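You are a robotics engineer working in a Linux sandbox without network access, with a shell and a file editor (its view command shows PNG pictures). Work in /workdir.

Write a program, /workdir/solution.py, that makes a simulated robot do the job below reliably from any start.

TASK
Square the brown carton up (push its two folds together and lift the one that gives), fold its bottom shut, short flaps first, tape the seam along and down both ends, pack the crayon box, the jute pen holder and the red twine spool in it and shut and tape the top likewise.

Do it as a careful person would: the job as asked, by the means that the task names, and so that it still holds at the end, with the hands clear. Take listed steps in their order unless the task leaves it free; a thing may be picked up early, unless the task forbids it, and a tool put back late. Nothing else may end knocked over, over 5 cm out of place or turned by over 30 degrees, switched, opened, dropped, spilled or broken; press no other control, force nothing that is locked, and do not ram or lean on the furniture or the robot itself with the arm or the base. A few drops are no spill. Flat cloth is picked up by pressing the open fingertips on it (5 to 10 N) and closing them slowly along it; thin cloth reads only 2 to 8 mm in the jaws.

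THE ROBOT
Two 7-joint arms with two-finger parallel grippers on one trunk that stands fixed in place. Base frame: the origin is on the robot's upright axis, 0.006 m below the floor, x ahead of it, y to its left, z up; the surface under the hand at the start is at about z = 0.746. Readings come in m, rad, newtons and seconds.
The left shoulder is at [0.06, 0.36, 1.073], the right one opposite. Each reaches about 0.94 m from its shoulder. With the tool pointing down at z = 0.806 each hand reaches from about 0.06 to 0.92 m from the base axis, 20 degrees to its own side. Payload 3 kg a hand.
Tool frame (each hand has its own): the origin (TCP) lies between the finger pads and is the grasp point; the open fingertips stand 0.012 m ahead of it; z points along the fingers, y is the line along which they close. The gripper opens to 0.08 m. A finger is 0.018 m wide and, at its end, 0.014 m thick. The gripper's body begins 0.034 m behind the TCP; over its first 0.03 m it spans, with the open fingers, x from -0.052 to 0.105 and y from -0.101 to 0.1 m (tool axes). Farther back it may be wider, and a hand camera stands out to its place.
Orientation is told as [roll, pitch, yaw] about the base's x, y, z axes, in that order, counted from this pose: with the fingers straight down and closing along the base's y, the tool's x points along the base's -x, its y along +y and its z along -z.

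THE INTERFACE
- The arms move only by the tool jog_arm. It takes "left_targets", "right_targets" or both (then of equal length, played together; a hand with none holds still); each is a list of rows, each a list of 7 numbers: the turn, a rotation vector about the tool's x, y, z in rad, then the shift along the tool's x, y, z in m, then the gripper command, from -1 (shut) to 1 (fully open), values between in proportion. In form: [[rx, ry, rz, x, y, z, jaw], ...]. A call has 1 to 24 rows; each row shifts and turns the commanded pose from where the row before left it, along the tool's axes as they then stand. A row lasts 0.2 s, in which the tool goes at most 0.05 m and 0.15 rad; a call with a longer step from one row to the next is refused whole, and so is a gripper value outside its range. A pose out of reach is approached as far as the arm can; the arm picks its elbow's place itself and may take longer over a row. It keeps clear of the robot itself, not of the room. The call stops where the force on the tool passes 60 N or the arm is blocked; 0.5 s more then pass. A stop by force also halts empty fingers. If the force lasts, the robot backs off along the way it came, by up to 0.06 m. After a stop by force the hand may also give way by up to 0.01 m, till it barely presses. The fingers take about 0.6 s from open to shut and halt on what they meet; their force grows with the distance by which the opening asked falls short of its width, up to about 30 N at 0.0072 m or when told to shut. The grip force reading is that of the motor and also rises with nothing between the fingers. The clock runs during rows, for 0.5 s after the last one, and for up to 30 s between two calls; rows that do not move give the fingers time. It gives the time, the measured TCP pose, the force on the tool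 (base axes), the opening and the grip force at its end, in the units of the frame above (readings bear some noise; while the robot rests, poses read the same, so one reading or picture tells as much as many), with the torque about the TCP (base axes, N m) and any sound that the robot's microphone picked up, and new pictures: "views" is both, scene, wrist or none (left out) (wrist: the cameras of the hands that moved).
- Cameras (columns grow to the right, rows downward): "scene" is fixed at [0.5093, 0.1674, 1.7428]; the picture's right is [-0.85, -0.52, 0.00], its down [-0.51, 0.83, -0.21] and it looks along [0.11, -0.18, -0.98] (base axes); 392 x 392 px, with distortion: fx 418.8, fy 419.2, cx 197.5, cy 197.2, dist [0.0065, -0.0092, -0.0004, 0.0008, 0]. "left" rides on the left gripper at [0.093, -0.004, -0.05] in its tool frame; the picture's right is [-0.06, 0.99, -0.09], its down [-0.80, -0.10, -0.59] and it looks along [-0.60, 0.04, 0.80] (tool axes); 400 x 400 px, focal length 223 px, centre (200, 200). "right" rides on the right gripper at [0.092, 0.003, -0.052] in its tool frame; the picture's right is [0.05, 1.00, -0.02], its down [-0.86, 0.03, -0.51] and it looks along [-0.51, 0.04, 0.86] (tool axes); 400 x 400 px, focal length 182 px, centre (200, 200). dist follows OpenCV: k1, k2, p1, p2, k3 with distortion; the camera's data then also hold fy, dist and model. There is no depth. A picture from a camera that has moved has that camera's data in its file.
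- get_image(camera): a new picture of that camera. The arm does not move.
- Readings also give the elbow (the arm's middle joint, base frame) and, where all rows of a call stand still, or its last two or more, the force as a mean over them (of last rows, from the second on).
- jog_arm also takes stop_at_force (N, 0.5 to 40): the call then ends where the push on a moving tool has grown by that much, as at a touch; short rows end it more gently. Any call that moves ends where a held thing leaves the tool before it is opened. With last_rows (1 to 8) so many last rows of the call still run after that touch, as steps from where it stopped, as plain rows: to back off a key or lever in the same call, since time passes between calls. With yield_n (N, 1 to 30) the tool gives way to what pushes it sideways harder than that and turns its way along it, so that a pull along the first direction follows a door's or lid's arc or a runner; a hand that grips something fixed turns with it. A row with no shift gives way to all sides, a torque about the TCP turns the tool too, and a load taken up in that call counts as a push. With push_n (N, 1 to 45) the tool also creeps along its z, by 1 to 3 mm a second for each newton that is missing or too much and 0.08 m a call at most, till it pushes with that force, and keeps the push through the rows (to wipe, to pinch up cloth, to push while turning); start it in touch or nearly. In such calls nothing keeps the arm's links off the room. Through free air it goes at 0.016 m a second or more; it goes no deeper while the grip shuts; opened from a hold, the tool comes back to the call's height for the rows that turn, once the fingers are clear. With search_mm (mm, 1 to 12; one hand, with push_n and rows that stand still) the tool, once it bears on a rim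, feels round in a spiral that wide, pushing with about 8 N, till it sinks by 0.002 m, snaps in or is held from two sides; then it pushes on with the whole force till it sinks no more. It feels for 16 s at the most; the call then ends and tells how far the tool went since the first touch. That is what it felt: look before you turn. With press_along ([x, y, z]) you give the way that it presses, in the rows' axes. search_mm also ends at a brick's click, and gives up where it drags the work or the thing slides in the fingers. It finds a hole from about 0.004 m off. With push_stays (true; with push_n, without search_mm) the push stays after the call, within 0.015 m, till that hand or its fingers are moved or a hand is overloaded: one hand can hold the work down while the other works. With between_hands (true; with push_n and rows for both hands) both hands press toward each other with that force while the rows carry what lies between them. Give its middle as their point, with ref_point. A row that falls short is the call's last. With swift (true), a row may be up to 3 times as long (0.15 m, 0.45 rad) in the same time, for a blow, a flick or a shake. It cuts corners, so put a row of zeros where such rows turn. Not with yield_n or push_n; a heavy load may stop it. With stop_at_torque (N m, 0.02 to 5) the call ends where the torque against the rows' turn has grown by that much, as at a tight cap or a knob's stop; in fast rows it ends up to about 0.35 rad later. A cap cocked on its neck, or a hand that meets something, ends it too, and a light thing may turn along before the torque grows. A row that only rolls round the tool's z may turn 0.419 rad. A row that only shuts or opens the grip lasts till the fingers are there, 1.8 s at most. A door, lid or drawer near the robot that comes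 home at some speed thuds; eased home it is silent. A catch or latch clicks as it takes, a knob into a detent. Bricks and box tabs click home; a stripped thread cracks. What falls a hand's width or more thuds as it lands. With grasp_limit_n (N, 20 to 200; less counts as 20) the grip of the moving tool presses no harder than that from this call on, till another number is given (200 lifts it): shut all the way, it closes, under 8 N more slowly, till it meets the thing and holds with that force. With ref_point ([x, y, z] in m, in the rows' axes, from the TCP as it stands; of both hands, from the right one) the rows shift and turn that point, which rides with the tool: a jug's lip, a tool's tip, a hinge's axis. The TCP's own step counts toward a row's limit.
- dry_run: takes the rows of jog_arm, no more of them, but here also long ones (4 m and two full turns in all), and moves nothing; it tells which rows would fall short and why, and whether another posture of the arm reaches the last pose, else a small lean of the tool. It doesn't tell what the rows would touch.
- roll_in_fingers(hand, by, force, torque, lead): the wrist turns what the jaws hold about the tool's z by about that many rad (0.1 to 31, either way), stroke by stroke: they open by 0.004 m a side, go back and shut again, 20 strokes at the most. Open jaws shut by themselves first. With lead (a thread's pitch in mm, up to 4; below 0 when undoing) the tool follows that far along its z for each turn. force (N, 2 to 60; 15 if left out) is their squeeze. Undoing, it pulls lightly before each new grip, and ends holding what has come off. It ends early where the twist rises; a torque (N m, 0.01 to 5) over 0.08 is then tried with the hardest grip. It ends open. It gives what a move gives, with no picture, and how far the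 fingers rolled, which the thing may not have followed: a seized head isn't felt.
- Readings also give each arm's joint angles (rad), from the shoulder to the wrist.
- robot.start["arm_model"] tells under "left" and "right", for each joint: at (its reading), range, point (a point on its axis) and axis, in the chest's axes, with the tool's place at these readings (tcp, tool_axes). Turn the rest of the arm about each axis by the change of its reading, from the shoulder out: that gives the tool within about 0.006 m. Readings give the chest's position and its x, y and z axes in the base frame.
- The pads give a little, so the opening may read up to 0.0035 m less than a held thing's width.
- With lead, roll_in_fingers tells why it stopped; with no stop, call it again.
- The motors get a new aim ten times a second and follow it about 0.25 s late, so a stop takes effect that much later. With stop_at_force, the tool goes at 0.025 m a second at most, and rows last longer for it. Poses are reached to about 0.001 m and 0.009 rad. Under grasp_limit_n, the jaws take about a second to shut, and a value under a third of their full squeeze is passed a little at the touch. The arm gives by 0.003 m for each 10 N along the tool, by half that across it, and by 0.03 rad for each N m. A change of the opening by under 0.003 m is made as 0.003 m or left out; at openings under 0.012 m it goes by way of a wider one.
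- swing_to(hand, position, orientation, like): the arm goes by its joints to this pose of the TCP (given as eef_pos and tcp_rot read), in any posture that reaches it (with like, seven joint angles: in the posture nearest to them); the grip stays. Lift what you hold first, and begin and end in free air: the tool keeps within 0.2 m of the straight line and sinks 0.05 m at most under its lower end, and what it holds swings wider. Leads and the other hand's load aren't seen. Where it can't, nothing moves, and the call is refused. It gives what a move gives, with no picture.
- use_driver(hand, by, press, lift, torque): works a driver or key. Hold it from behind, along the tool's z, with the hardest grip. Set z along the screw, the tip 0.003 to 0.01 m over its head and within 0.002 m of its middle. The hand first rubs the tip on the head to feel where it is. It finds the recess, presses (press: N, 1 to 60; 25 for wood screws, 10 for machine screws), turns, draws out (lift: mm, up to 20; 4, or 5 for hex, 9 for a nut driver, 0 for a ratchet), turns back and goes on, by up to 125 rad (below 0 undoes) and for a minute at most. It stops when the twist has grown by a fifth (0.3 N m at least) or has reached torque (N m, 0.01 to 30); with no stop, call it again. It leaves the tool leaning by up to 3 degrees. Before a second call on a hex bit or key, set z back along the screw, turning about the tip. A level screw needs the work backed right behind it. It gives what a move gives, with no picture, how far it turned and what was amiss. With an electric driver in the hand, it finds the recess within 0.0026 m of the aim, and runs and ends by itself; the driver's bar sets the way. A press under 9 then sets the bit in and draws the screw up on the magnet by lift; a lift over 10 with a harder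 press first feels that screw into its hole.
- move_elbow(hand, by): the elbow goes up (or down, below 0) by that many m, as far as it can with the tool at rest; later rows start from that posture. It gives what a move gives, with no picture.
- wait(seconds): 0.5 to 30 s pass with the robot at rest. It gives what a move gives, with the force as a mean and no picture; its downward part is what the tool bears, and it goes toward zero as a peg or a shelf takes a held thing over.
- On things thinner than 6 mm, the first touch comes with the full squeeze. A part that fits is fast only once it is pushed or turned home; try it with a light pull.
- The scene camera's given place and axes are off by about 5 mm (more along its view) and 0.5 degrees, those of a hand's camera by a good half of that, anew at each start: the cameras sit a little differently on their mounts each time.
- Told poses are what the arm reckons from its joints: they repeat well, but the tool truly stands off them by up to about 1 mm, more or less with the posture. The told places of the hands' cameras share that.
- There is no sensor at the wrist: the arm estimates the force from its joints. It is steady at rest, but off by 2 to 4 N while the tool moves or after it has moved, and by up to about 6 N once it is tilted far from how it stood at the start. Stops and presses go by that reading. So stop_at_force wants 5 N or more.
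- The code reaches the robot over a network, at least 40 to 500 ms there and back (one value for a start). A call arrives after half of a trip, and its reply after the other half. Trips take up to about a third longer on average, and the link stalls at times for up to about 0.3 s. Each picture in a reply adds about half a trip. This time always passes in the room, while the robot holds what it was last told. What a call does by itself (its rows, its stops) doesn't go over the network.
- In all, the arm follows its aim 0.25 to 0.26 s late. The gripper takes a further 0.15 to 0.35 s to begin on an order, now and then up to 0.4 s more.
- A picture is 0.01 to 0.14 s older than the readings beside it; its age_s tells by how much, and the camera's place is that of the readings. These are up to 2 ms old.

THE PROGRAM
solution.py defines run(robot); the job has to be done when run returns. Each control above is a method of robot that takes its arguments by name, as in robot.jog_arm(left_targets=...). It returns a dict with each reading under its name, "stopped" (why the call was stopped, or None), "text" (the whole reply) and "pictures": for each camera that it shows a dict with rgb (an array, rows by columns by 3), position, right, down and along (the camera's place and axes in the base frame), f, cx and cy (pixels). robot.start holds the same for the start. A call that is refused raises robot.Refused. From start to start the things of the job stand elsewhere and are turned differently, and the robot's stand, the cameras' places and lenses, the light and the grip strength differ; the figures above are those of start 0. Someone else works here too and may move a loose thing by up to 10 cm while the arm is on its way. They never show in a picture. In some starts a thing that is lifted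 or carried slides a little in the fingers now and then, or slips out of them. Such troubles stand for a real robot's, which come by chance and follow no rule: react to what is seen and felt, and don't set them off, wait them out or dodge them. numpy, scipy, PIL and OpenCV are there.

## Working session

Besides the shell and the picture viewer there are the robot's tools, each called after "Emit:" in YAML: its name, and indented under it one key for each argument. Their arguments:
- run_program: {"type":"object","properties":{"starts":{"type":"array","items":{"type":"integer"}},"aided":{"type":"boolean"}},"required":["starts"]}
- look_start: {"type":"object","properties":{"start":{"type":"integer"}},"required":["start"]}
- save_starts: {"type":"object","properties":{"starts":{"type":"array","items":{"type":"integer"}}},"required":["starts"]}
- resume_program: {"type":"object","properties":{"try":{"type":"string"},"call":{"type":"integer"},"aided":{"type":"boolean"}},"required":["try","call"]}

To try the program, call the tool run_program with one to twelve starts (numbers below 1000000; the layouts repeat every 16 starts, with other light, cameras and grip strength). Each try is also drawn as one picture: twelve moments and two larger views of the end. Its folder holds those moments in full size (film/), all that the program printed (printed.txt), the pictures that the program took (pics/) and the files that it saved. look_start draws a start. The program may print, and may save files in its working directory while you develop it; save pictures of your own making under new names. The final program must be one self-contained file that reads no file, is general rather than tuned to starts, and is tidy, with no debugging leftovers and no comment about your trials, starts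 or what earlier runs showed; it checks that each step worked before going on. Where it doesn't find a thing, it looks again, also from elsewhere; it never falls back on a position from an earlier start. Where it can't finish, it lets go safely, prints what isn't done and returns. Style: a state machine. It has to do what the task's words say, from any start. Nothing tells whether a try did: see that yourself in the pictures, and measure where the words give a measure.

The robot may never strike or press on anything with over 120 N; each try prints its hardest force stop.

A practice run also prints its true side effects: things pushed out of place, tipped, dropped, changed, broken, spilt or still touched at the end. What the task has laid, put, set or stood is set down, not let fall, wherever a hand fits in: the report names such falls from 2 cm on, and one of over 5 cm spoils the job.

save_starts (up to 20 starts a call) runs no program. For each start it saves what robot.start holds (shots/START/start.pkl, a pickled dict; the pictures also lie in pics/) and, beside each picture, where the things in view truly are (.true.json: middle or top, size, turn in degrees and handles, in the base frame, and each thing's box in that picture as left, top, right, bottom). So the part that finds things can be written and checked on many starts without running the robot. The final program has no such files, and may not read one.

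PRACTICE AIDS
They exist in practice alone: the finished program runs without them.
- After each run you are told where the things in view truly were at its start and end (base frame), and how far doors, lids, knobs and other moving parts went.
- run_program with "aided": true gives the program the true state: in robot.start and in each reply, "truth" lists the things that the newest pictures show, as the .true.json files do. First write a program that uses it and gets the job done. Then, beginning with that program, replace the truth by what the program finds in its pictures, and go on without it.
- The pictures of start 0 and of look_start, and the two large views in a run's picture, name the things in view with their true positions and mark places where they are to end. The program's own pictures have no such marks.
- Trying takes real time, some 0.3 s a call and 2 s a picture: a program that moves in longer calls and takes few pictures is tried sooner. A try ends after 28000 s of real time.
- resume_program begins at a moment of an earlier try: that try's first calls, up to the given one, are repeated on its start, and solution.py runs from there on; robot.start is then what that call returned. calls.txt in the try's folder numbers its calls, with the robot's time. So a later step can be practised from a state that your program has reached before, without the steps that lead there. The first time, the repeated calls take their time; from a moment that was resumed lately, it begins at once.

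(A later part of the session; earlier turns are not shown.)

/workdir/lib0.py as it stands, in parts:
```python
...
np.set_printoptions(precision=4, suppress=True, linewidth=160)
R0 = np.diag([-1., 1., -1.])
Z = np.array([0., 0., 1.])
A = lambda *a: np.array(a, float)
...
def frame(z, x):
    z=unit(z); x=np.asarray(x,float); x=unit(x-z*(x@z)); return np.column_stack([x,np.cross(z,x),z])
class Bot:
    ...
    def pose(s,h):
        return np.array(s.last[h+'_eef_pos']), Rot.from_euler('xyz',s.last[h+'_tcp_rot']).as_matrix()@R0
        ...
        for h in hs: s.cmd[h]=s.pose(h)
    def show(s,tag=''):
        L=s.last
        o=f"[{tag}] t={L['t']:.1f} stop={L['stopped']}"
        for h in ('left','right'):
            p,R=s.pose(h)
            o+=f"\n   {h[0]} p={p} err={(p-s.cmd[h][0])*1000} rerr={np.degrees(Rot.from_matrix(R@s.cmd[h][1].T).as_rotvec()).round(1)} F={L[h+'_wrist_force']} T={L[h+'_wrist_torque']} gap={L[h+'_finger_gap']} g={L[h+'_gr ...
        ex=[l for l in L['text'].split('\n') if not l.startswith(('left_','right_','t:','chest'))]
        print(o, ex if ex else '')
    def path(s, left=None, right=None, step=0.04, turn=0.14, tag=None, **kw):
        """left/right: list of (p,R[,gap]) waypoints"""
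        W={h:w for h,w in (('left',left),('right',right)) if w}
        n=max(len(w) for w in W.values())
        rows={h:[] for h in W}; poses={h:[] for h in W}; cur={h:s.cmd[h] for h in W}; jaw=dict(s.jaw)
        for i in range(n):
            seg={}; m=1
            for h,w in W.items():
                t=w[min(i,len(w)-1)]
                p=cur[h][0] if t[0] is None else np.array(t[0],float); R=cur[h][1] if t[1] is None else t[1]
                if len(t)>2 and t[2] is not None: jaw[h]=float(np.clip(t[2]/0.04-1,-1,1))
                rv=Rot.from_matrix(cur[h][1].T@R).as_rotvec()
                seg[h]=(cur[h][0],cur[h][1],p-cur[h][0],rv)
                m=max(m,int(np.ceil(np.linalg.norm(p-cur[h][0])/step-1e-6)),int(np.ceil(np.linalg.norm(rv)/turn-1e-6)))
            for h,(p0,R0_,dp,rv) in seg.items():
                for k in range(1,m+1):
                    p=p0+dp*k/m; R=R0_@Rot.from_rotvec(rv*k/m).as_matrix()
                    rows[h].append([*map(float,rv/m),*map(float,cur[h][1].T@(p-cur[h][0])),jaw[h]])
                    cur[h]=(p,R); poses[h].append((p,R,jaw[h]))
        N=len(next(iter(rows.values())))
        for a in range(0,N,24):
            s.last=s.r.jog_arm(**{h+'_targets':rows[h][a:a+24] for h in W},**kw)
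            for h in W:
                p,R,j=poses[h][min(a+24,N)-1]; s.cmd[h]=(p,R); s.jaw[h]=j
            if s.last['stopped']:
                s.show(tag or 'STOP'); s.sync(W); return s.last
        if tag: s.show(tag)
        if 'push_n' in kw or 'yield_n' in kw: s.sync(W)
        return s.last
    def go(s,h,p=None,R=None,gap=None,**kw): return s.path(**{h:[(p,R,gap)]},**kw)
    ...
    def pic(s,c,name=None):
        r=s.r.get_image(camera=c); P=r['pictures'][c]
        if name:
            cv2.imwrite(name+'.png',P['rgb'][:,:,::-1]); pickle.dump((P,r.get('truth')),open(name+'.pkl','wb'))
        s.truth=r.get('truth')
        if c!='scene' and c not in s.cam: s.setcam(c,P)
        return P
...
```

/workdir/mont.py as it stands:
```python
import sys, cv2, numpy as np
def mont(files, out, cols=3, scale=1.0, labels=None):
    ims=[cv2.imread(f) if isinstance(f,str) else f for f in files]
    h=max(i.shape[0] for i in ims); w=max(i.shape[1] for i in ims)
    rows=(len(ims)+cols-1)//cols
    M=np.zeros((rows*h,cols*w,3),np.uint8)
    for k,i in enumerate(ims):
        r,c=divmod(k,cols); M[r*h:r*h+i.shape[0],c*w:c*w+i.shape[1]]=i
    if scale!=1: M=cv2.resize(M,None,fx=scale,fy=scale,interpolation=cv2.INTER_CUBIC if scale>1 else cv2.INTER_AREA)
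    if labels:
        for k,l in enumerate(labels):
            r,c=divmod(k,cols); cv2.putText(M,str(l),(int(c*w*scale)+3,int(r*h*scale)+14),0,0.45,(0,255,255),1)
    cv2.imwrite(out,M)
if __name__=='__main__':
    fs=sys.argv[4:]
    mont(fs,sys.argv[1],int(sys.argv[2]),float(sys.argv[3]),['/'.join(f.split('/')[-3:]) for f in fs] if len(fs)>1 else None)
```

View /workdir/v/a.png

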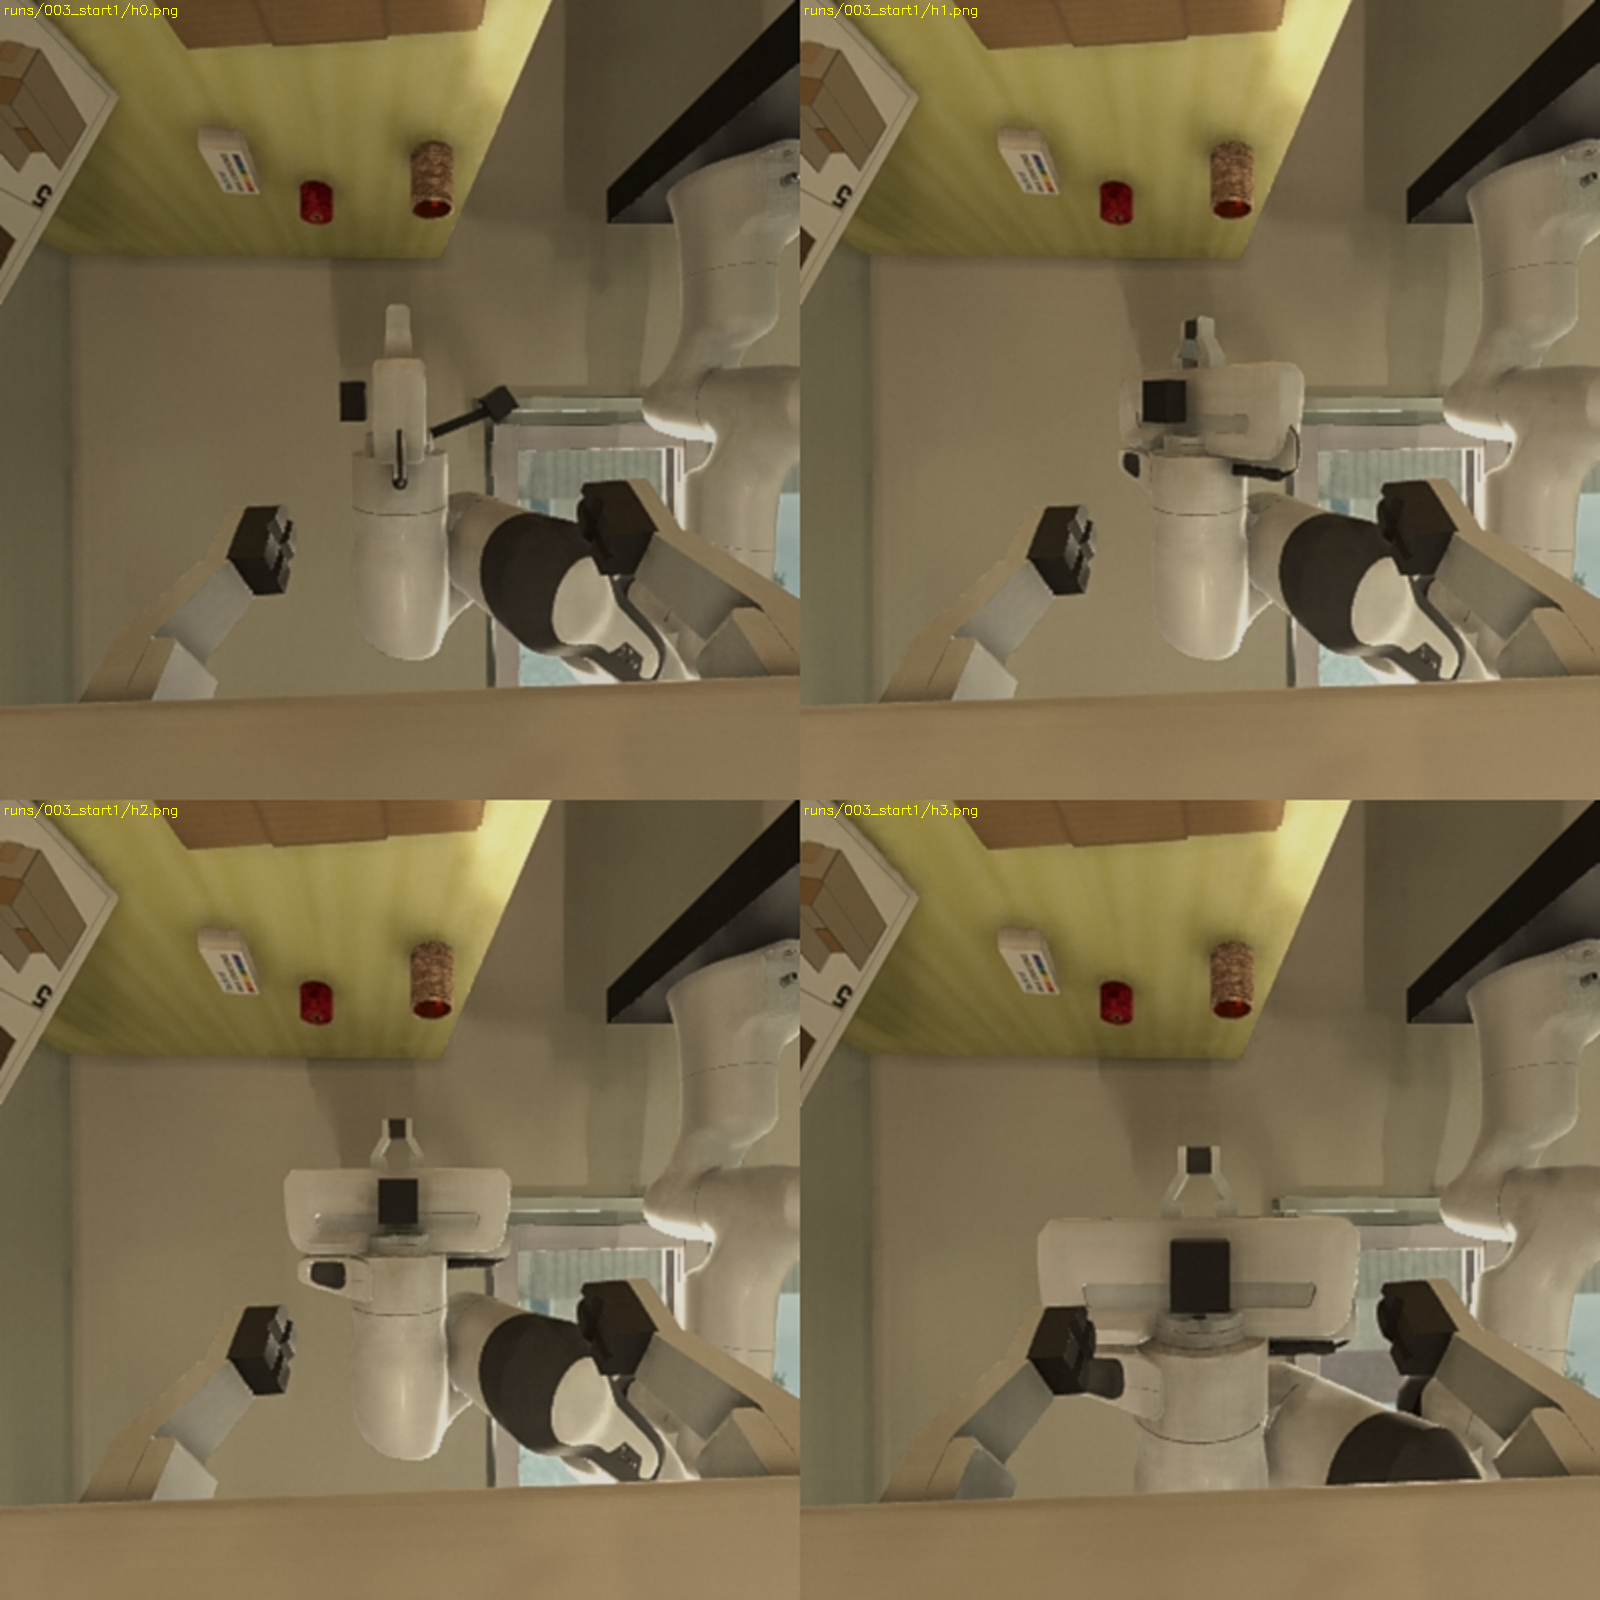

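```bash
cd /workdir && cat >> lib0.py <<'E'
    def tr(s,cam='scene',name=None,tag=''):
        if cam: s.pic(cam,name); T=s.truth
        else: T=s.last.get('truth')
        if isinstance(T,dict): T=T['things']
        s.T={t['name'].replace('brown carton ',''):t for t in T}
        o=[]
        for n,t in s.T.items():
            if 'now' in t: o.append(''.join(w[0] for w in n.split()[:2]).upper()+f"={t['now']}")
        o.sort(key=lambda x:x[1]+x[0])
        for n in ('brown carton','inside','red tape gun'):
            t=s.T.get(n)
            if t: o.append(f"{n}:{t.get('centre',t.get('top'))} yaw {t.get('yaw')} tilt {t.get('tilt')}")
        print('TRUTH',tag or name or '',' '.join(o)); return s.T
E
cat > e1.py <<'E'
def run(robot):
    b=Bot(robot)
    zt=0.747; C=A(0.614,0.016,zt); a=np.radians(-86); u=A(np.cos(a),np.sin(a),0); v=np.cross(Z,u)
    P=lambda U,V,H: C+u*U+v*V+Z*H
    def tilt(side,deg): # hand leans to side (+1 right), camera towards the carton / up
        t=np.radians(deg); return frame(-Z*np.cos(t)-side*u*np.sin(t), -side*u*np.cos(t)+Z*np.sin(t))
    def tilt2(side,deg): # camera outward
        t=np.radians(deg); return frame(-Z*np.cos(t)-side*u*np.sin(t), side*u*np.cos(t)-Z*np.sin(t))
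    RL=tilt2(-1,15); RR=tilt2(1,0)
    b.path(left=[(P(-0.14,0,0.2),RL,0)],right=[(P(0.285,0,0.2),RR,0)],tag='above')
    b.path(left=[(P(-0.14,0,0.03),RL,0)],right=[(P(0.285,0,0.03),RR,0)],tag='low')
    b.tr(name='s0')
    for h,U in (('left',-0.14),('right',0.285)):
        b.go(h,P(U,0,0.0),stop_at_force=6,tag='touch')
        b.go(h,b.cmd[h][0]+Z*0.002,tag='up')
    b.go('left',b.cmd['left'][0]+u*0.016,tag='l')
    b.go('right',b.cmd['right'][0]-u*0.03,stop_at_force=8,tag='r')
    b.tr(None);b.tr(name='s1')
    p0=b.pose('right')[0]
    for ang in (5,10,20,30,40):
        t=np.radians(ang)
        b.go('right',p0+u*(0.15*(np.cos(t)-1)-0.002)+Z*0.15*np.sin(t),step=0.005,tag=f'a{ang}')
        b.tr(None); b.tr(name=f'a{ang}')
    b.go('right',b.cmd['right'][0]+u*0.05+Z*0.0,tag='rel');b.tr(name='z')
E
cat lib0.py e1.py > solution.py
cat > last.sh <<'E'
ls -d /workdir/runs/*|sort -V|tail -1
E
chmod +x last.sh
```

```text
(no output)
```

Emit:
run_program:
  starts: [1]
  aided: true

```text
start 1: the program ran to its end; ended at 26 s after 22 calls; force stops 0; side effects: carton left is still touched; picture: runs/004_start1/film.png
truly, at the start (base frame, m): brown carton middle [0.614, 0.016, 0.749], turned -86.0 degrees; crayon box middle [0.757, 0.284, 0.76], turned -97.0 degrees; brown carton inside top [0.567, 0.013, 0.825], turned -86.0 degrees; jute pen holder middle [0.503, 0.285, 0.783], turned 88.0 degrees; red twine spool middle [0.667, 0.366, 0.768], turned -141.0 degrees; brown carton back bottom flap middle [0.534, -0.14, 0.758], turned to 0.0 degrees (shut 90.0, open 0.0); brown carton front bottom flap middle [0.523, 0.01, 0.749], turned to 0.0 degrees (shut 90.0, open 0.0); brown carton left bottom flap middle [0.524, 0.045,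 0.755], turned to 0.0 degrees (shut 90.0, open 0.0); brown carton right bottom flap middle [0.54, -0.174, 0.751], turned to -0.0 degrees (shut 90.0, open 0.0); brown carton back wall middle [0.625, -0.133, 0.758], turned to 178.0 degrees (shut 90.0, open 0.0); brown carton left wall middle [0.611, 0.051, 0.755], turned to 2.0 degrees (shut 90.0, open 0.0); brown carton right wall middle [0.627, -0.168, 0.751], turned to 2.0 degrees (shut 90.0, open 0.0); brown carton back top flap middle [0.716, -0.127, 0.758], turned to 0.0 degrees (shut 90.0, open 0.0); brown carton front top flap middle [0.705, 0.023, 0.749], turned to 0.0 degrees (shut 90.0, open 0.0); brown carton left top flap middle [0.699, 0.058, 0.755], turned to 0.0 degrees (shut 90.0, open 0.0); brown carton right top flap middle [0.714, -0.162, 0.751], turned to -0.0 degrees (shut 90.0, open 0.0)
truly, at the end (base frame, m): brown carton middle [0.614, 0.023, 0.749], turned -86.0 degrees; crayon box middle [0.757, 0.284, 0.76], turned -97.0 degrees; brown carton inside top [0.567, 0.02, 0.825], turned -86.0 degrees; jute pen holder middle [0.503, 0.285, 0.783], turned 88.0 degrees; red twine spool middle [0.667, 0.366, 0.768], turned -141.0 degrees; brown carton left wall middle [0.612, 0.058, 0.755], turned to 2.0 degrees (shut 90.0, open 0.0); brown carton left bottom flap middle [0.524, 0.052, 0.755], turned to 0.0 degrees (shut 90.0, open 0.0); brown carton left top flap middle [0.699, 0.064, 0.755], turned to 0.0 degrees (shut 90.0, open 0.0); red tape gun middle [0.602, -0.341, 0.776], turned -38.0 degrees; brown carton right wall middle [0.627, -0.162, 0.751], turned to 2.0 degrees (shut 90.0, open 0.0); brown carton front bottom flap middle [0.523, 0.017, 0.749], turned to 0.0 degrees (shut 90.0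, open 0.0); brown carton front top flap middle [0.705, 0.029, 0.749], turned to 0.0 degrees (shut 90.0, open 0.0); brown carton back wall middle [0.625, -0.126, 0.758], turned to 178.0 degrees (shut 90.0, open 0.0); brown carton right bottom flap middle [0.54, -0.168, 0.751], turned to -0.0 degrees (shut 90.0, open 0.0); brown carton right top flap middle [0.714, -0.155, 0.751], turned to -0.0 degrees (shut 90.0, open 0.0); brown carton back bottom flap middle [0.534, -0.133, 0.758], turned to 0.0 degrees (shut 90.0, open 0.0)
truly, parts that move: brown carton back bottom flap turns from 90 (shut) to 0 (open) degrees: 0 at the start, 0 to 0 on the way, 0 at the end; brown carton front bottom flap turns from 90 (shut) to 0 (open) degrees: 0 at the start, 0 to 0 on the way, 0 at the end; brown carton left bottom flap turns from 90 (shut) to 0 (open) degrees: 0 at the start, 0 to 0 on the way, 0 at the end; brown carton right bottom flap turns from 90 (shut) to 0 (open) degrees: -0 at the start, -0 to -0 on the way, -0 at the end; brown carton back wall turns from 90 (shut) to 0 (open) degrees: 178 at the start, 178 to 178 on the way, 178 at the end; brown carton left wall turns from 90 (shut) to 0 (open) degrees: 2 at the start, 2 to 2 on the way, 2 at the end; brown carton right wall turns from 90 (shut) to 0 (open) degrees: 2 at the start, 2 to 2 on the way, 2 at the end; brown carton back top flap turns from 90 (shut) to 0 (open) degrees: 0 at the start, 0 to 0 on the way, 0 at the end
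 gun:[0.602, -0.341, 0.776] yaw -38.0 tilt 0
[a30] t=21.6 stop=None
   l p=[0.6054 0.1404 0.7645] err=[0.6839 1.161  1.4   ] rerr=[-0.1 -0.  -0. ] F=[0.0, -0.5, 2.3] T=[0.32, -0.04, 0.15] gap=0.0 g=26.6 q=[ 0.13  0.64  0.23  2.1   0.33  0.33 -1.5 ]
   r p=[ 0.6302 -0.2266  0.8358] err=[-0.3586 -0.9424 -0.5   ] rerr=[0. 0. 0.] F=[0.9, -1.4, -2.9] T=[0.25, 0.03, -0.21] gap=0.0 g=25.9 q=[ 0.26  0.47 -0.03  2.09  0.02  0.58 -1.43] ["right joints allow a turn about the tool's z of: [4.189, -2.793]"]
TRUTH  BB=0.0 FB=0.0 LB=0.0 RB=-0.0 FT=0.0 LT=0.0 RT=-0.0 BW=178.0 LW=2.0 RW=2.0 brown carton:[0.614, 0.023, 0.749] yaw -86.0 tilt 0 inside:[0.567, 0.02, 0.825] yaw -86.0 tilt None red tape gun:[0.602, -0.341, 0.776] yaw -38.0 tilt 0
TRUTH a30 BB=0.0 FB=0.0 LB=0.0 RB=-0.0 FT=0.0 LT=0.0 RT=-0.0 BW=178.0 LW=2.0 RW=2.0 brown carton:[0.614, 0.023, 0.749] yaw -86.0 tilt 0 inside:[0.567, 0.02, 0.825] yaw -86.0 tilt None red tape gun:[0.602, -0.341, 0.776] yaw -38.0 tilt 0
[a40] t=23.9 stop=None
   l p=[0.6054 0.1404 0.7645] err=[0.6839 1.161  1.4   ] rerr=[-0.1 -0.  -0. ] F=[-0.2, -0.5, 2.5] T=[0.33, -0.03, 0.15] gap=0.0 g=26.2 q=[ 0.13  0.64  0.23  2.1   0.33  0.33 -1.5 ]
   r p=[ 0.6296 -0.2114  0.8572] err=[ 0.0875 -0.703  -0.5181] rerr=[0. 0. 0.] F=[0.7, -0.6, -1.5] T=[0.17, 0.02, -0.08] gap=0.0 g=26.0 q=[ 0.28  0.43 -0.03  2.08  0.02  0.63 -1.4 ] ["right joints allow a turn about the tool's z of: [4.014, -2.793]"]
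TRUTH  BB=0.0 FB=0.0 LB=0.0 RB=-0.0 BT=0.0 FT=0.0 LT=0.0 RT=-0.0 BW=178.0 LW=2.0 RW=2.0 brown carton:[0.614, 0.023, 0.749] yaw -86.0 tilt 0 inside:[0.567, 0.02, 0.825] yaw -86.0 tilt None
TRUTH a40 BB=0.0 FB=0.0 LB=0.0 RB=-0.0 BT=0.0 FT=0.0 LT=0.0 RT=-0.0 BW=178.0 LW=2.0 RW=2.0 brown carton:[0.614, 0.023, 0.749] yaw -86.0 tilt 0 inside:[0.567, 0.02, 0.825] yaw -86.0 tilt None
[rel] t=25.4 stop=None
   l p=[0.6054 0.1405 0.7645] err=[0.6839 1.261  1.4   ] rerr=[-0.1 -0.  -0. ] F=[-0.5, 0.5, 2.2] T=[0.34, -0.04, 0.15] gap=0.0 g=26.9 q=[ 0.13  0.64  0.23  2.1   0.33  0.33 -1.5 ]
   r p=[ 0.6332 -0.2606  0.8575] err=[ 0.1997 -0.0248 -0.2181] rerr=[0.1 0.  0. ] F=[-1.2, -0.1, 0.0] T=[0.14, -0.09, -0.13] gap=0.0 g=25.8 q=[ 0.21  0.42 -0.04  2.1   0.03  0.62 -1.49] ["right joints allow a turn about the tool's z of: [4.189, -2.793]"]
TRUTH z BB=0.0 FB=0.0 LB=0.0 RB=-0.0 FT=0.0 LT=0.0 RT=-0.0 BW=178.0 LW=2.0 RW=2.0 brown carton:[0.614, 0.023, 0.749] yaw -86.0 tilt 0 inside:[0.567, 0.02, 0.825] yaw -86.0 tilt None red tape gun:[0.602, -0.341, 0.776] yaw -38.0 tilt 0
```

```bash
cd /workdir; R=$(./last.sh); cut -c1-230 $R/printed.txt | head -32; python3 mont.py v/a.png 4 1 $R/s?.png $R/a5.png $R/a?0.png $R/z.png
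```

```text
[above] t=3.1 stop=None
   l p=[0.6042 0.1555 0.9469] err=[-0.0341 -0.159  -0.1   ] rerr=[-0.1 -0.  -0.1] F=[1.6, 0.9, -0.2] T=[0.03, 0.21, 0.12] gap=0.0 g=26.7 q=[ 0.12  0.22  0.2   2.15  0.32  0.69 -1.43]
   r p=[ 0.6341 -0.2689  0.9469] err=[ 0.2194 -0.5942 -0.1   ] rerr=[0.2 0.2 0. ] F=[-1.5, -0.7, 0.7] T=[0.16, -0.11, 0.01] gap=0.0 g=26.3 q=[ 0.21  0.25 -0.05  2.08  0.02  0.82 -1.5 ] ["left joints allow a turn about the tool's z
[low] t=4.8 stop=None
   l p=[0.6035 0.1555 0.7769] err=[-0.7341 -0.159  -0.1   ] rerr=[-0.1 -0.   0.1] F=[0.7, 0.2, -0.8] T=[0.0, 0.17, 0.12] gap=0.0 g=26.4 q=[ 0.11  0.6   0.23  2.13  0.35  0.35 -1.52]
   r p=[ 0.6346 -0.2682  0.7782] err=[0.7194 0.1058 1.2   ] rerr=[ 0.1 -0.1  0.2] F=[-1.1, 0.9, 0.5] T=[0.09, -0.18, -0.04] gap=0.0 g=26.2 q=[ 0.21  0.59 -0.04  2.07  0.06  0.47 -1.53] ["left joints allow a turn about the tool's z
TRUTH s0 BB=0.0 FB=0.0 LB=0.0 BT=0.0 FT=0.0 LT=0.0 BW=178.0 LW=2.0 brown carton:[0.614, 0.016, 0.749] yaw -86.0 tilt 0 inside:[0.567, 0.013, 0.825] yaw -86.0 tilt None red tape gun:[0.602, -0.341, 0.776] yaw -38.0 tilt 0
[touch] t=6.9 stop=stopped in row 1 (left hand): the force on the tool changed by as much as was asked; the commanded pose now lies on the row's line, as far along as the tool got
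   l p=[0.6036 0.1552 0.7611] err=[-0.6341 -0.459  14.1   ] rerr=[-0.1 -0.   0.1] F=[0.9, 0.4, 0.9] T=[0.05, 0.02, 0.23] gap=0.0 g=26.6 q=[ 0.1   0.64  0.24  2.12  0.34  0.32 -1.53]
   r p=[ 0.6341 -0.2687  0.7779] err=[ 0.2194 -0.3942  0.9   ] rerr=[ 0.  -0.1  0.2] F=[0.5, -0.2, -0.5] T=[0.13, 0.05, 0.01] gap=0.0 g=26.5 q=[ 0.21  0.59 -0.04  2.08  0.05  0.47 -1.52] ["left joints allow a turn about the tool's
[up] t=7.8 stop=None
   l p=[0.6036 0.1552 0.7629] err=[ 0.   0.  -0.2] rerr=[0. 0. 0.] F=[0.9, 0.8, 0.9] T=[0.06, 0.06, 0.18] gap=0.0 g=26.3 q=[ 0.1   0.63  0.24  2.12  0.34  0.33 -1.53]
   r p=[ 0.6342 -0.2687  0.7779] err=[ 0.3194 -0.3942  0.9   ] rerr=[ 0.  -0.1  0.2] F=[0.6, -0.1, -0.6] T=[0.12, 0.03, 0.03] gap=0.0 g=26.0 q=[ 0.21  0.59 -0.04  2.08  0.05  0.47 -1.52] ["left joints allow a turn about the tool's
[touch] t=9.7 stop=stopped in row 1 (right hand): the force on the tool changed by as much as was asked; the commanded pose now lies on the row's line, as far along as the tool got
   l p=[0.6036 0.1552 0.763 ] err=[ 0.   0.  -0.1] rerr=[0. 0. 0.] F=[0.6, 0.6, 1.4] T=[0.1, 0.03, 0.19] gap=0.0 g=27.0 q=[ 0.1   0.63  0.24  2.12  0.34  0.33 -1.53]
   r p=[ 0.6336 -0.2682  0.7591] err=[-0.2806  0.1058 12.1   ] rerr=[ 0.  -0.1  0.3] F=[0.3, -0.1, 1.3] T=[0.24, 0.01, 0.04] gap=0.0 g=26.2 q=[ 0.2   0.64 -0.04  2.06  0.05  0.44 -1.52] ["right joints allow a turn about the tool's
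[up] t=10.6 stop=None
   l p=[0.6037 0.1552 0.763 ] err=[ 0.1  0.  -0.1] rerr=[0. 0. 0.] F=[0.6, 0.5, 1.4] T=[0.1, 0.03, 0.19] gap=0.0 g=26.6 q=[ 0.1   0.63  0.24  2.12  0.34  0.33 -1.53]
   r p=[ 0.6335 -0.2682  0.761 ] err=[-0.1  0.  -0.1] rerr=[-0.  -0.  -0.1] F=[0.0, -0.1, -2.1] T=[0.29, 0.06, -0.08] gap=0.0 g=26.3 q=[ 0.2   0.63 -0.04  2.07  0.05  0.44 -1.52] ["right joints allow a turn about the tool's z of: 
[l] t=11.5 stop=None
   l p=[0.6052 0.1394 0.7634] err=[0.4839 0.161  0.3   ] rerr=[0.1 0.1 0.1] F=[0.3, 0.3, -0.3] T=[0.23, 0.12, 0.08] gap=0.0 g=26.2 q=[ 0.14  0.65  0.23  2.1   0.33  0.33 -1.49]
   r p=[ 0.6336 -0.2679  0.761 ] err=[ 0.   0.3 -0.1] rerr=[0. 0. 0.] F=[0.1, -0.1, -2.0] T=[0.25, 0.07, -0.11] gap=0.0 g=26.2 q=[ 0.2   0.63 -0.04  2.06  0.05  0.44 -1.52] ["left joints allow a turn about the tool's z of: [3.142,
[r] t=13.5 stop=stopped in row 1 (right hand): the force on the tool changed by as much as was asked; the commanded pose now lies on the row's line, as far along as the tool got
   l p=[0.6054 0.1402 0.7646] err=[0.6839 0.961  1.5   ] rerr=[0. 0. 0.] F=[-0.5, 1.3, 1.5] T=[0.35, -0.02, 0.16] gap=0.0 g=26.5 q=[ 0.13  0.64  0.23  2.1   0.33  0.33 -1.5 ]
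   r p=[ 0.6321 -0.2477  0.7613] err=[ 0.5927 -9.4269  0.2   ] rerr=[0. 0. 0.] F=[-0.1, 0.0, -1.1] T=[0.25, 0.06, -0.09] gap=0.0 g=26.4 q=[ 0.23  0.64 -0.03  2.06  0.04  0.45 -1.48] ["right joints allow a turn about the tool's z o
TRUTH  BB=0.0 FB=0.0 LB=0.0 BT=0.0 FT=0.0 LT=0.0 BW=178.0 LW=2.0 brown carton:[0.614, 0.023, 0.749] yaw -86.0 tilt 0 inside:[0.567, 0.02, 0.825] yaw -86.0 tilt None red tape gun:[0.602, -0.341, 0.776] yaw -38.0 tilt 0
TRUTH s1 BB=0.0 FB=0.0 LB=0.0 BT=0.0 FT=0.0 LT=0.0 BW=178.0 LW=2.0 brown carton:[0.614, 0.023, 0.749] yaw -86.0 tilt 0 inside:[0.567, 0.02, 0.825] yaw -86.0 tilt None red tape gun:[0.602, -0.341, 0.776] yaw -38.0 tilt 0
[a5] t=15.2 stop=None
   l p=[0.6054 0.1402 0.7646] err=[0.6839 0.961  1.5   ] rerr=[-0.1 -0.  -0. ] F=[0.2, -0.7, 1.7] T=[0.35, -0.03, 0.16] gap=0.0 g=27.1 q=[ 0.13  0.64  0.23  2.1   0.33  0.33 -1.5 ]
   r p=[ 0.6319 -0.2455  0.7748] err=[-0.0207 -0.3645  0.4266] rerr=[-0.  -0.  -0.1] F=[-0.1, -1.6, -2.8] T=[0.34, -0.1, -0.1] gap=0.0 g=25.8 q=[ 0.24  0.6  -0.04  2.07  0.04  0.47 -1.48] ["right joints allow a turn about the tool
TRUTH  BB=0.0 FB=0.0 LB=0.0 BT=0.0 FT=0.0 LT=0.0 BW=178.0 LW=2.0 brown carton:[0.614, 0.023, 0.749] yaw -86.0 tilt 0 inside:[0.567, 0.02, 0.825] yaw -86.0 tilt None red tape gun:[0.602, -0.341, 0.776] yaw -38.0 tilt 0
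TRUTH a5 BB=0.0 FB=0.0 LB=0.0 RB=-0.0 BT=0.0 FT=0.0 LT=0.0 BW=178.0 LW=2.0 brown carton:[0.614, 0.023, 0.749] yaw -86.0 tilt 0 inside:[0.567, 0.02, 0.825] yaw -86.0 tilt None red tape gun:[0.602, -0.341, 0.776] yaw -38.0 tilt 0
```

View /workdir/v/a.png

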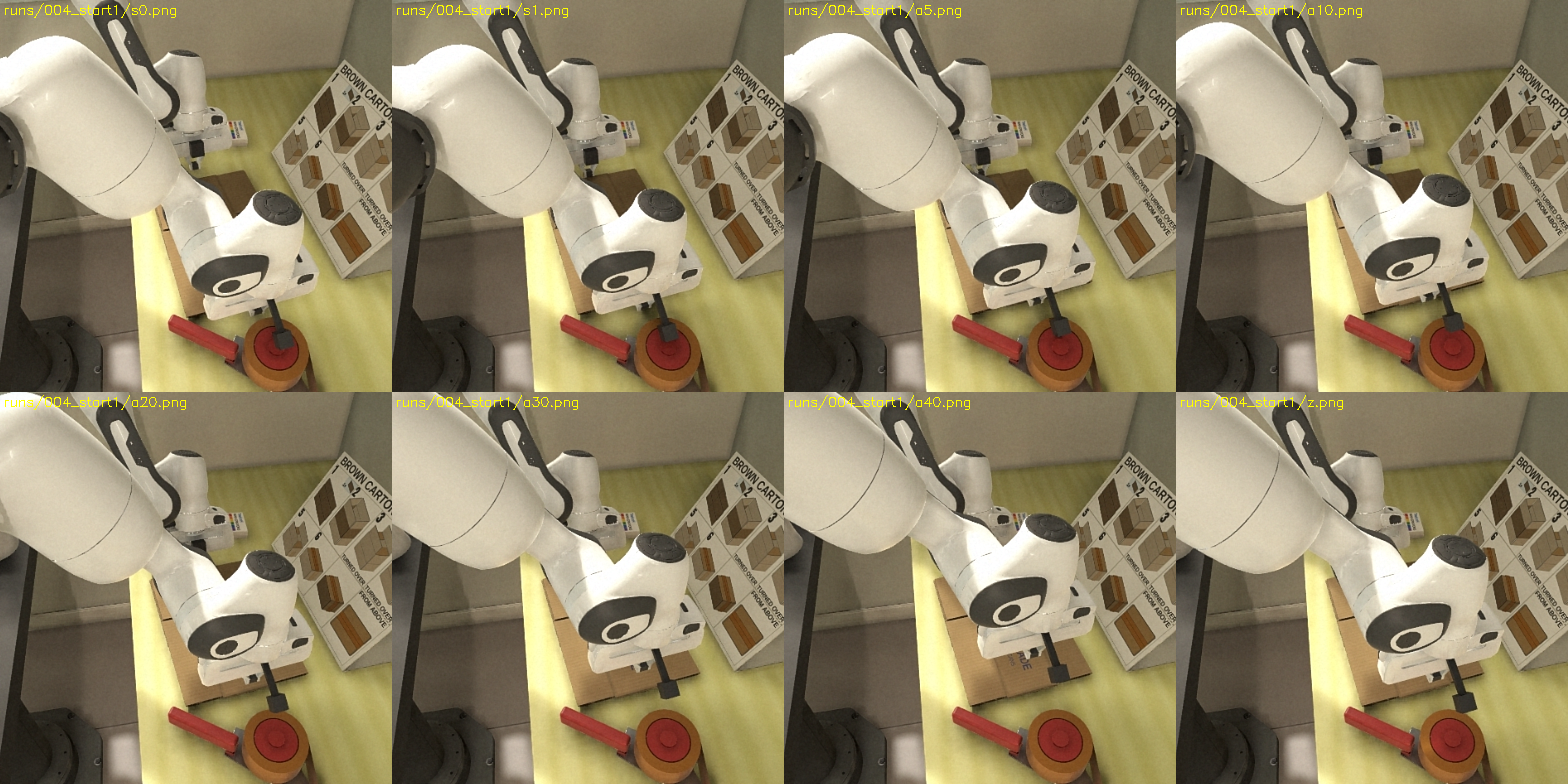

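```bash
cd /workdir && python3 - <<'E'
s=open('lib0.py').read()
s=s.replace("R0 = np.diag","_log=open('log.txt','w')\ndef print(*a): _log.write(' '.join(map(str,a))+'\\n'); _log.flush()\nR0 = np.diag",1)
a=s.index("    def show"); e=s.index("    def path")
s=s[:a]+'''    def show(s,tag='',hs=('left','right')):
        L=s.last
        o=f"[{tag}] t={L['t']:.0f} {(L['stopped'] or '')[:90]}"
        for h in hs:
            p,R=s.pose(h)
            o+=f" | {h[0]} {p} e={((p-s.cmd[h][0])*1000).round(1)} r={np.degrees(Rot.from_matrix(R@s.cmd[h][1].T).magnitude()):.1f} F={L[h+'_wrist_force']} gap={L[h+'_finger_gap']}"
            if getattr(s,'verbose',0): o+=f" T={L[h+'_wrist_torque']} q={np.round(L[h+'_joint angles'],2)}"
        ex=[l for l in L['text'].split('\\n') if not l.startswith(('left','right','t:','chest','stopped'))]
        print(o, ex if ex else '')
'''+s[e:]
s=s.replace("for n in ('brown carton','inside','red tape gun'):","for n in getattr(s,'names',('brown carton',)):")
open('lib0.py','w').write(s)
E
cat > e1.py <<'E'
def run(robot):
    b=Bot(robot)
    zt=0.747; C=A(0.614,0.016,zt); a=np.radians(-86); u=A(np.cos(a),np.sin(a),0); v=np.cross(Z,u)
    P=lambda U,V,H: C+u*U+v*V+Z*H
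    def tilt2(side,deg): # camera outward
        t=np.radians(deg); return frame(-Z*np.cos(t)-side*u*np.sin(t), side*u*np.cos(t)-Z*np.sin(t))
    RL=tilt2(-1,0); RR=tilt2(1,0)
    b.path(left=[(P(-0.14,0,0.2),RL,0),(P(-0.125,0,0.02),RL,0)],right=[(P(0.285,0,0.2),RR,0),(P(0.28,0,0.02),RR,0)],tag='above')
    for h,U in (('left',-0.125),('right',0.28)):
        b.go(h,P(U,0,0.0),stop_at_force=6,tag='touch')
        b.go(h,b.cmd[h][0]+Z*0.0005,tag='up')
    b.go('right',b.cmd['right'][0]-u*0.03,stop_at_force=10,tag='r')
    b.tr(None)
    p0=b.pose('right')[0]
    for ang in (2,5,10,20,30,40,45):
        t=np.radians(ang)
        b.go('right',p0+u*(0.15*(np.cos(t)-1)-0.003)+Z*0.15*(np.sin(t)-0.035),step=0.005,tag=f'a{ang}')
        b.tr(None)
    b.tr('right','a')
    b.go('right',b.cmd['right'][0]+u*0.05+Z*0.0,tag='rel');b.tr('right',name='z')
    for k in range(3):
        b.last=robot.wait(seconds=3); b.tr(None)
E
cat lib0.py e1.py > solution.py
```

```text
(no output)
```

Emit:
run_program:
  starts: [1]
  aided: true

```text
start 1: the program ran to its end; ended at 35 s after 19 calls; force stops 0; side effects: the hand isn't clear of carton; picture: runs/005_start1/film.png
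truly, at the start (base frame, m): brown carton middle [0.614, 0.016, 0.749], turned -86.0 degrees; crayon box middle [0.757, 0.284, 0.76], turned -97.0 degrees; brown carton inside top [0.567, 0.013, 0.825], turned -86.0 degrees; jute pen holder middle [0.503, 0.285, 0.783], turned 88.0 degrees; red twine spool middle [0.667, 0.366, 0.768], turned -141.0 degrees; brown carton back bottom flap middle [0.534, -0.14, 0.758], turned to 0.0 degrees (shut 90.0, open 0.0); brown carton front bottom flap middle [0.523, 0.01, 0.749], turned to 0.0 degrees (shut 90.0, open 0.0); brown carton left bottom flap middle [0.524, 0.045, 0.755], turned to 0.0 degrees (shut 90.0, open 0.0); brown carton right bottom flap middle [0.54, -0.174, 0.751], turned to -0.0 degrees (shut 90.0, open 0.0); brown carton back wall middle [0.625, -0.133, 0.758], turned to 178.0 degrees (shut 90.0, open 0.0); brown carton left wall middle [0.611, 0.051, 0.755], turned to 2.0 degrees (shut 90.0, open 0.0); brown carton right wall middle [0.627, -0.168, 0.751], turned to 2.0 degrees (shut 90.0, open 0.0); brown carton back top flap middle [0.716, -0.127, 0.758], turned to 0.0 degrees (shut 90.0, open 0.0); brown carton front top flap middle [0.705, 0.023, 0.749], turned to 0.0 degrees (shut 90.0, open 0.0); brown carton left top flap middle [0.699, 0.058, 0.755], turned to 0.0 degrees (shut 90.0, open 0.0); brown carton right top flap middle [0.714, -0.162, 0.751], turned to -0.0 degrees (shut 90.0, open 0.0)
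truly, at the end (base frame, m): brown carton middle [0.613, 0.023, 0.749], turned -86.0 degrees; crayon box middle [0.757, 0.284, 0.76], turned -97.0 degrees; brown carton inside top [0.566, 0.02, 0.826], turned -86.0 degrees; jute pen holder middle [0.503, 0.285, 0.783], turned 88.0 degrees; red twine spool middle [0.667, 0.366, 0.768], turned -141.0 degrees; brown carton left wall middle [0.611, 0.058, 0.755], turned to 2.0 degrees (shut 90.0, open 0.0); brown carton left bottom flap middle [0.524, 0.053, 0.755], turned to 0.2 degrees (shut 90.0, open 0.0); brown carton left top flap middle [0.698, 0.064, 0.755], turned to 0.2 degrees (shut 90.0, open 0.0); red tape gun middle [0.602, -0.341, 0.776], turned -38.0 degrees; brown carton right wall middle [0.626, -0.162, 0.751], turned to 2.0 degrees (shut 90.0, open 0.0); brown carton front bottom flap middle [0.522, 0.017, 0.749], turned to 0.0 degrees (shut 90.0, open 0.0); brown carton front top flap middle [0.705, 0.029, 0.749], turned to -0.0 degrees (shut 90.0, open 0.0); brown carton back wall middle [0.623, -0.126, 0.758], turned to 178.0 degrees (shut 90.0, open 0.0); brown carton right top flap middle [0.713, -0.156, 0.751], turned to 0.0 degrees (shut 90.0, open 0.0); brown carton right bottom flap middle [0.538, -0.167, 0.751], turned to 0.1 degrees (shut 90.0, open 0.0); brown carton back top flap middle [0.714, -0.12, 0.758], turned to 0.4 degrees (shut 90.0, open 0.0)
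truly, parts that move: brown carton back bottom flap turns from 90 (shut) to 0 (open) degrees: 0 at the start, 0 to 0 on the way, 0 at the end; brown carton front bottom flap turns from 90 (shut) to 0 (open) degrees: 0 at the start, 0 to 0 on the way, 0 at the end; brown carton left bottom flap turns from 90 (shut) to 0 (open) degrees: 0 at the start, 0 to 0.2 on the way, 0.2 at the end; brown carton right bottom flap turns from 90 (shut) to 0 (open) degrees: -0 at the start, -0 to 0.1 on the way, 0.1 at the end; brown carton back wall turns from 90 (shut) to 0 (open) degrees: 178 at the start, 178 to 178 on the way, 178 at the end; brown carton left wall turns from 90 (shut) to 0 (open) degrees: 2 at the start, 2 to 2 on the way, 2 at the end; brown carton right wall turns from 90 (shut) to 0 (open) degrees: 2 at the start, 2 to 2 on the way, 2 at the end; brown carton back top flap turns from 90 (shut) to 0 (open) degrees: 0 at the start, 0 to 0.4 on the way, 0.4 at the end
```

```bash
cd /workdir; R=$(./last.sh); cat $R/log.txt; python3 mont.py v/a.png 4 1 $R/a.png $R/z.png
```

```text
[above] t=4  | l [0.605  0.1404 0.7675] e=[-0.3 -0.3  0.5] r=0.3 F=[1.0, 0.1, 2.1] gap=0.0 | r [ 0.6341 -0.2634  0.7678] e=[ 0.6 -0.1  0.8] r=0.1 F=[-0.4, -0.6, 1.2] gap=0.0 
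[touch] t=5 stopped in row 1 (left hand): the force on the tool changed by as much as was asked; the c | l [0.6047 0.1409 0.7591] e=[-0.6  0.2 12.1] r=0.3 F=[1.4, -0.3, -0.2] gap=0.0 | r [ 0.6338 -0.2636  0.7675] e=[ 0.3 -0.3  0.5] r=0.2 F=[-1.1, -0.5, 0.3] gap=0.0 
[up] t=6  | l [0.6048 0.1408 0.7591] e=[ 0.1 -0.1 -0.5] r=0.1 F=[1.3, 0.1, 0.0] gap=0.0 | r [ 0.6338 -0.2636  0.7675] e=[ 0.3 -0.3  0.5] r=0.2 F=[-1.1, -0.5, 0.2] gap=0.0 
[touch] t=8 stopped in row 1 (right hand): the force on the tool changed by as much as was asked; the  | l [0.6048 0.1409 0.7592] e=[ 0.1  0.  -0.4] r=0.1 F=[0.9, 0.5, -0.2] gap=0.0 | r [ 0.6336 -0.2633  0.7593] e=[ 0.1  0.  12.3] r=0.1 F=[-2.4, -1.4, 2.1] gap=0.0 
[up] t=9  | l [0.6049 0.1409 0.7591] e=[ 0.2  0.  -0.5] r=0.1 F=[0.8, 0.5, -0.1] gap=0.0 | r [ 0.6337 -0.2633  0.7593] e=[ 0.1  0.  -0.5] r=0.0 F=[-1.8, -1.2, 1.1] gap=0.0 
[r] t=11 stopped in row 1 (right hand): the force on the tool changed by as much as was asked; the  | l [0.6054 0.1447 0.7593] e=[ 0.7  3.8 -0.3] r=0.4 F=[0.1, 2.2, 1.1] gap=0.0 | r [ 0.6329 -0.2423  0.7598] e=[ 1.4 -8.9  0. ] r=0.4 F=[0.3, -2.0, -0.7] gap=0.0 
TRUTH  BB=0.0 LB=0.0 RB=-0.0 BT=0.0 FT=0.0 LT=0.0 RT=-0.0 BW=178.0 LW=2.0 RW=2.0 brown carton:[0.613, 0.026, 0.749] yaw -86.0 tilt 0
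[a2] t=12  | l [0.6053 0.1455 0.7593] e=[ 0.6  4.6 -0.3] r=0.4 F=[-0.2, 4.1, 0.6] gap=0.0 | r [ 0.6323 -0.241   0.7597] e=[-0.4 -1.8 -0.1] r=0.1 F=[-0.2, -6.0, -0.7] gap=0.0 
TRUTH  BB=0.0 LB=0.0 RB=-0.0 BT=0.0 FT=0.0 LT=0.0 RT=-0.0 BW=178.0 LW=2.0 RW=2.0 brown carton:[0.613, 0.027, 0.749] yaw -86.0 tilt 0
[a5] t=13  | l [0.6055 0.1459 0.7593] e=[ 0.8  5.  -0.3] r=0.4 F=[-0.1, 4.5, 0.7] gap=0.0 | r [ 0.6322 -0.2405  0.7672] e=[-0.5 -1.8 -0.4] r=0.1 F=[-0.4, -5.1, -1.8] gap=0.0 
TRUTH  BB=0.0 LB=0.0 RB=-0.0 BT=0.0 FT=0.0 LT=0.0 RT=-0.0 BW=178.0 LW=2.0 RW=2.0 brown carton:[0.613, 0.027, 0.75] yaw -86.0 tilt 1
[a10] t=14  | l [0.6057 0.1462 0.7592] e=[ 1.   5.3 -0.4] r=0.4 F=[-0.3, 5.7, 0.6] gap=0.0 | r [ 0.6322 -0.2394  0.7796] e=[-0.3 -2.4 -1. ] r=0.1 F=[-1.7, -6.4, -0.5] gap=0.0 
TRUTH  FB=0.0 LB=0.0 RB=-0.0 BT=0.0 FT=0.0 LT=0.0 RT=-0.0 BW=178.0 LW=2.0 RW=2.0 brown carton:[0.613, 0.028, 0.754] yaw -86.0 tilt 3
[a20] t=16  | l [0.6058 0.1482 0.7593] e=[ 1.1  7.3 -0.3] r=0.5 F=[-0.4, 9.5, 1.3] gap=0.0 | r [ 0.6322 -0.2355  0.8055] e=[ 0.1 -5.2 -0.4] r=0.2 F=[0.1, -10.9, -0.8] gap=0.0 
TRUTH  FB=0.0 LB=0.0 RB=-0.0 BT=0.0 FT=0.0 LT=0.0 RT=-0.0 BW=178.0 LW=2.0 RW=2.0 brown carton:[0.613, 0.03, 0.762] yaw -86.0 tilt 7
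[a30] t=18  | l [0.6062 0.151  0.7593] e=[ 1.5 10.1 -0.3] r=0.8 F=[-0.6, 14.8, 1.6] gap=0.0 | r [ 0.6328 -0.2285  0.8309] e=[ 1.5 -9.2  1.3] r=0.1 F=[-0.4, -19.1, 1.2] gap=0.0 
TRUTH  BB=0.0 FB=0.0 LB=0.0 RB=-0.0 FT=0.0 LT=0.0 RT=-0.0 BW=178.0 LW=2.0 RW=2.0 brown carton:[0.613, 0.034, 0.769] yaw -86.0 tilt 11
[a40] t=20  | l [0.6063 0.1554 0.7591] e=[ 1.6 14.5 -0.5] r=1.1 F=[-1.1, 23.0, 2.0] gap=0.0 | r [ 0.6325 -0.2182  0.8537] e=[  2.3 -13.9   2.7] r=0.4 F=[1.1, -28.1, 5.8] gap=0.0 
TRUTH  BB=0.0 FB=0.0 LB=0.0 RB=-0.0 BT=0.0 FT=0.0 LT=0.0 RT=-0.0 BW=178.0 LW=2.0 RW=2.0 brown carton:[0.613, 0.04, 0.777] yaw -86.0 tilt 15
[a45] t=22  | l [0.6066 0.1568 0.7595] e=[ 1.9 15.9 -0.1] r=1.2 F=[-1.2, 26.2, 3.4] gap=0.0 | r [ 0.6329 -0.2116  0.865 ] e=[  3.3 -16.1   4.4] r=0.6 F=[0.7, -34.2, 7.2] gap=0.0 
TRUTH  BB=0.0 FB=0.0 LB=0.0 RB=-0.0 BT=0.0 FT=0.0 LT=0.0 RT=-0.0 BW=178.0 LW=2.0 RW=2.0 brown carton:[0.613, 0.042, 0.782] yaw -86.0 tilt 18
TRUTH a BB=0.0 FB=0.0 LB=0.0 RB=-0.0 BT=0.0 FT=0.0 LT=0.0 RT=-0.0 BW=178.0 LW=2.0 RW=2.0 brown carton:[0.613, 0.042, 0.782] yaw -86.0 tilt 18
[rel] t=23  | l [0.6053 0.1443 0.7595] e=[ 0.6  3.4 -0.1] r=0.3 F=[0.0, 0.5, 1.6] gap=0.0 | r [ 0.6325 -0.2454  0.8606] e=[-0.6 -0.  -0. ] r=0.6 F=[-0.1, -0.6, -1.6] gap=0.0 
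TRUTH z FB=0.0 LB=0.2 RB=0.1 BT=0.4 FT=-0.0 LT=0.2 RT=0.0 BW=178.0 LW=2.0 RW=2.0 brown carton:[0.613, 0.023, 0.749] yaw -86.0 tilt 0
TRUTH  FB=0.0 LB=0.2 RB=0.1 BT=0.4 FT=-0.0 LT=0.2 RT=0.0 BW=178.0 LW=2.0 RW=2.0 brown carton:[0.613, 0.023, 0.749] yaw -86.0 tilt 0
TRUTH  FB=0.0 LB=0.2 RB=0.1 BT=0.4 FT=-0.0 LT=0.2 RT=0.0 BW=178.0 LW=2.0 RW=2.0 brown carton:[0.613, 0.023, 0.749] yaw -86.0 tilt 0
TRUTH  FB=0.0 LB=0.2 RB=0.1 BT=0.4 FT=-0.0 LT=0.2 RT=0.0 BW=178.0 LW=2.0 RW=2.0 brown carton:[0.613, 0.023, 0.749] yaw -86.0 tilt 0
```

```bash
cd /workdir && cat > e1.py <<'E'
def run(robot):
    b=Bot(robot)
    zt=0.747; C=A(0.614,0.016,zt); a=np.radians(-86); u=A(np.cos(a),np.sin(a),0); v=np.cross(Z,u)
    P=lambda U,V,H: C+u*U+v*V+Z*H
    def tilt2(side,deg): # camera outward
        t=np.radians(deg); return frame(-Z*np.cos(t)-side*u*np.sin(t), side*u*np.cos(t)-Z*np.sin(t))
    edge=A(-0.009,0,0.012)
    def W(side,deg,U,H):
        R=tilt2(side,deg); return (P(U,0,H)-R@edge,R,0)
    b.path(left=[W(-1,0,-0.13,0.2)],right=[W(1,0,0.275,0.2)],tag='above')
    for (tl,hl,tr_,hr,lift) in ((0,0.001,0,0.001,0.0),(0,0.001,0,0.001,0.004),(4,0.0028,0,0.009,0.003)):
        print('CONFIG',tl,hl,tr_,hr,lift)
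        b.path(left=[W(-1,tl,-0.118,0.02),W(-1,tl,-0.118,hl)],right=[W(1,tr_,0.268,0.02),W(1,tr_,0.268,hr)],tag='low')
        for k,d in enumerate((0.003,0.008,0.013,0.018,0.023,0.026)):
            b.path(left=[W(-1,tl,-0.11+d,hl)],right=[W(1,tr_,0.26-d,hr+lift*k/3)],step=0.003,tag=f'd{d}')
            T=b.tr(None)
            if T['left wall']['now']>4: return
            if b.last['stopped']: break
        b.path(left=[W(-1,tl,-0.118,hl)],right=[W(1,tr_,0.268,hr)],step=0.01)
E
cat lib0.py e1.py > solution.py
```

```text
(no output)
```

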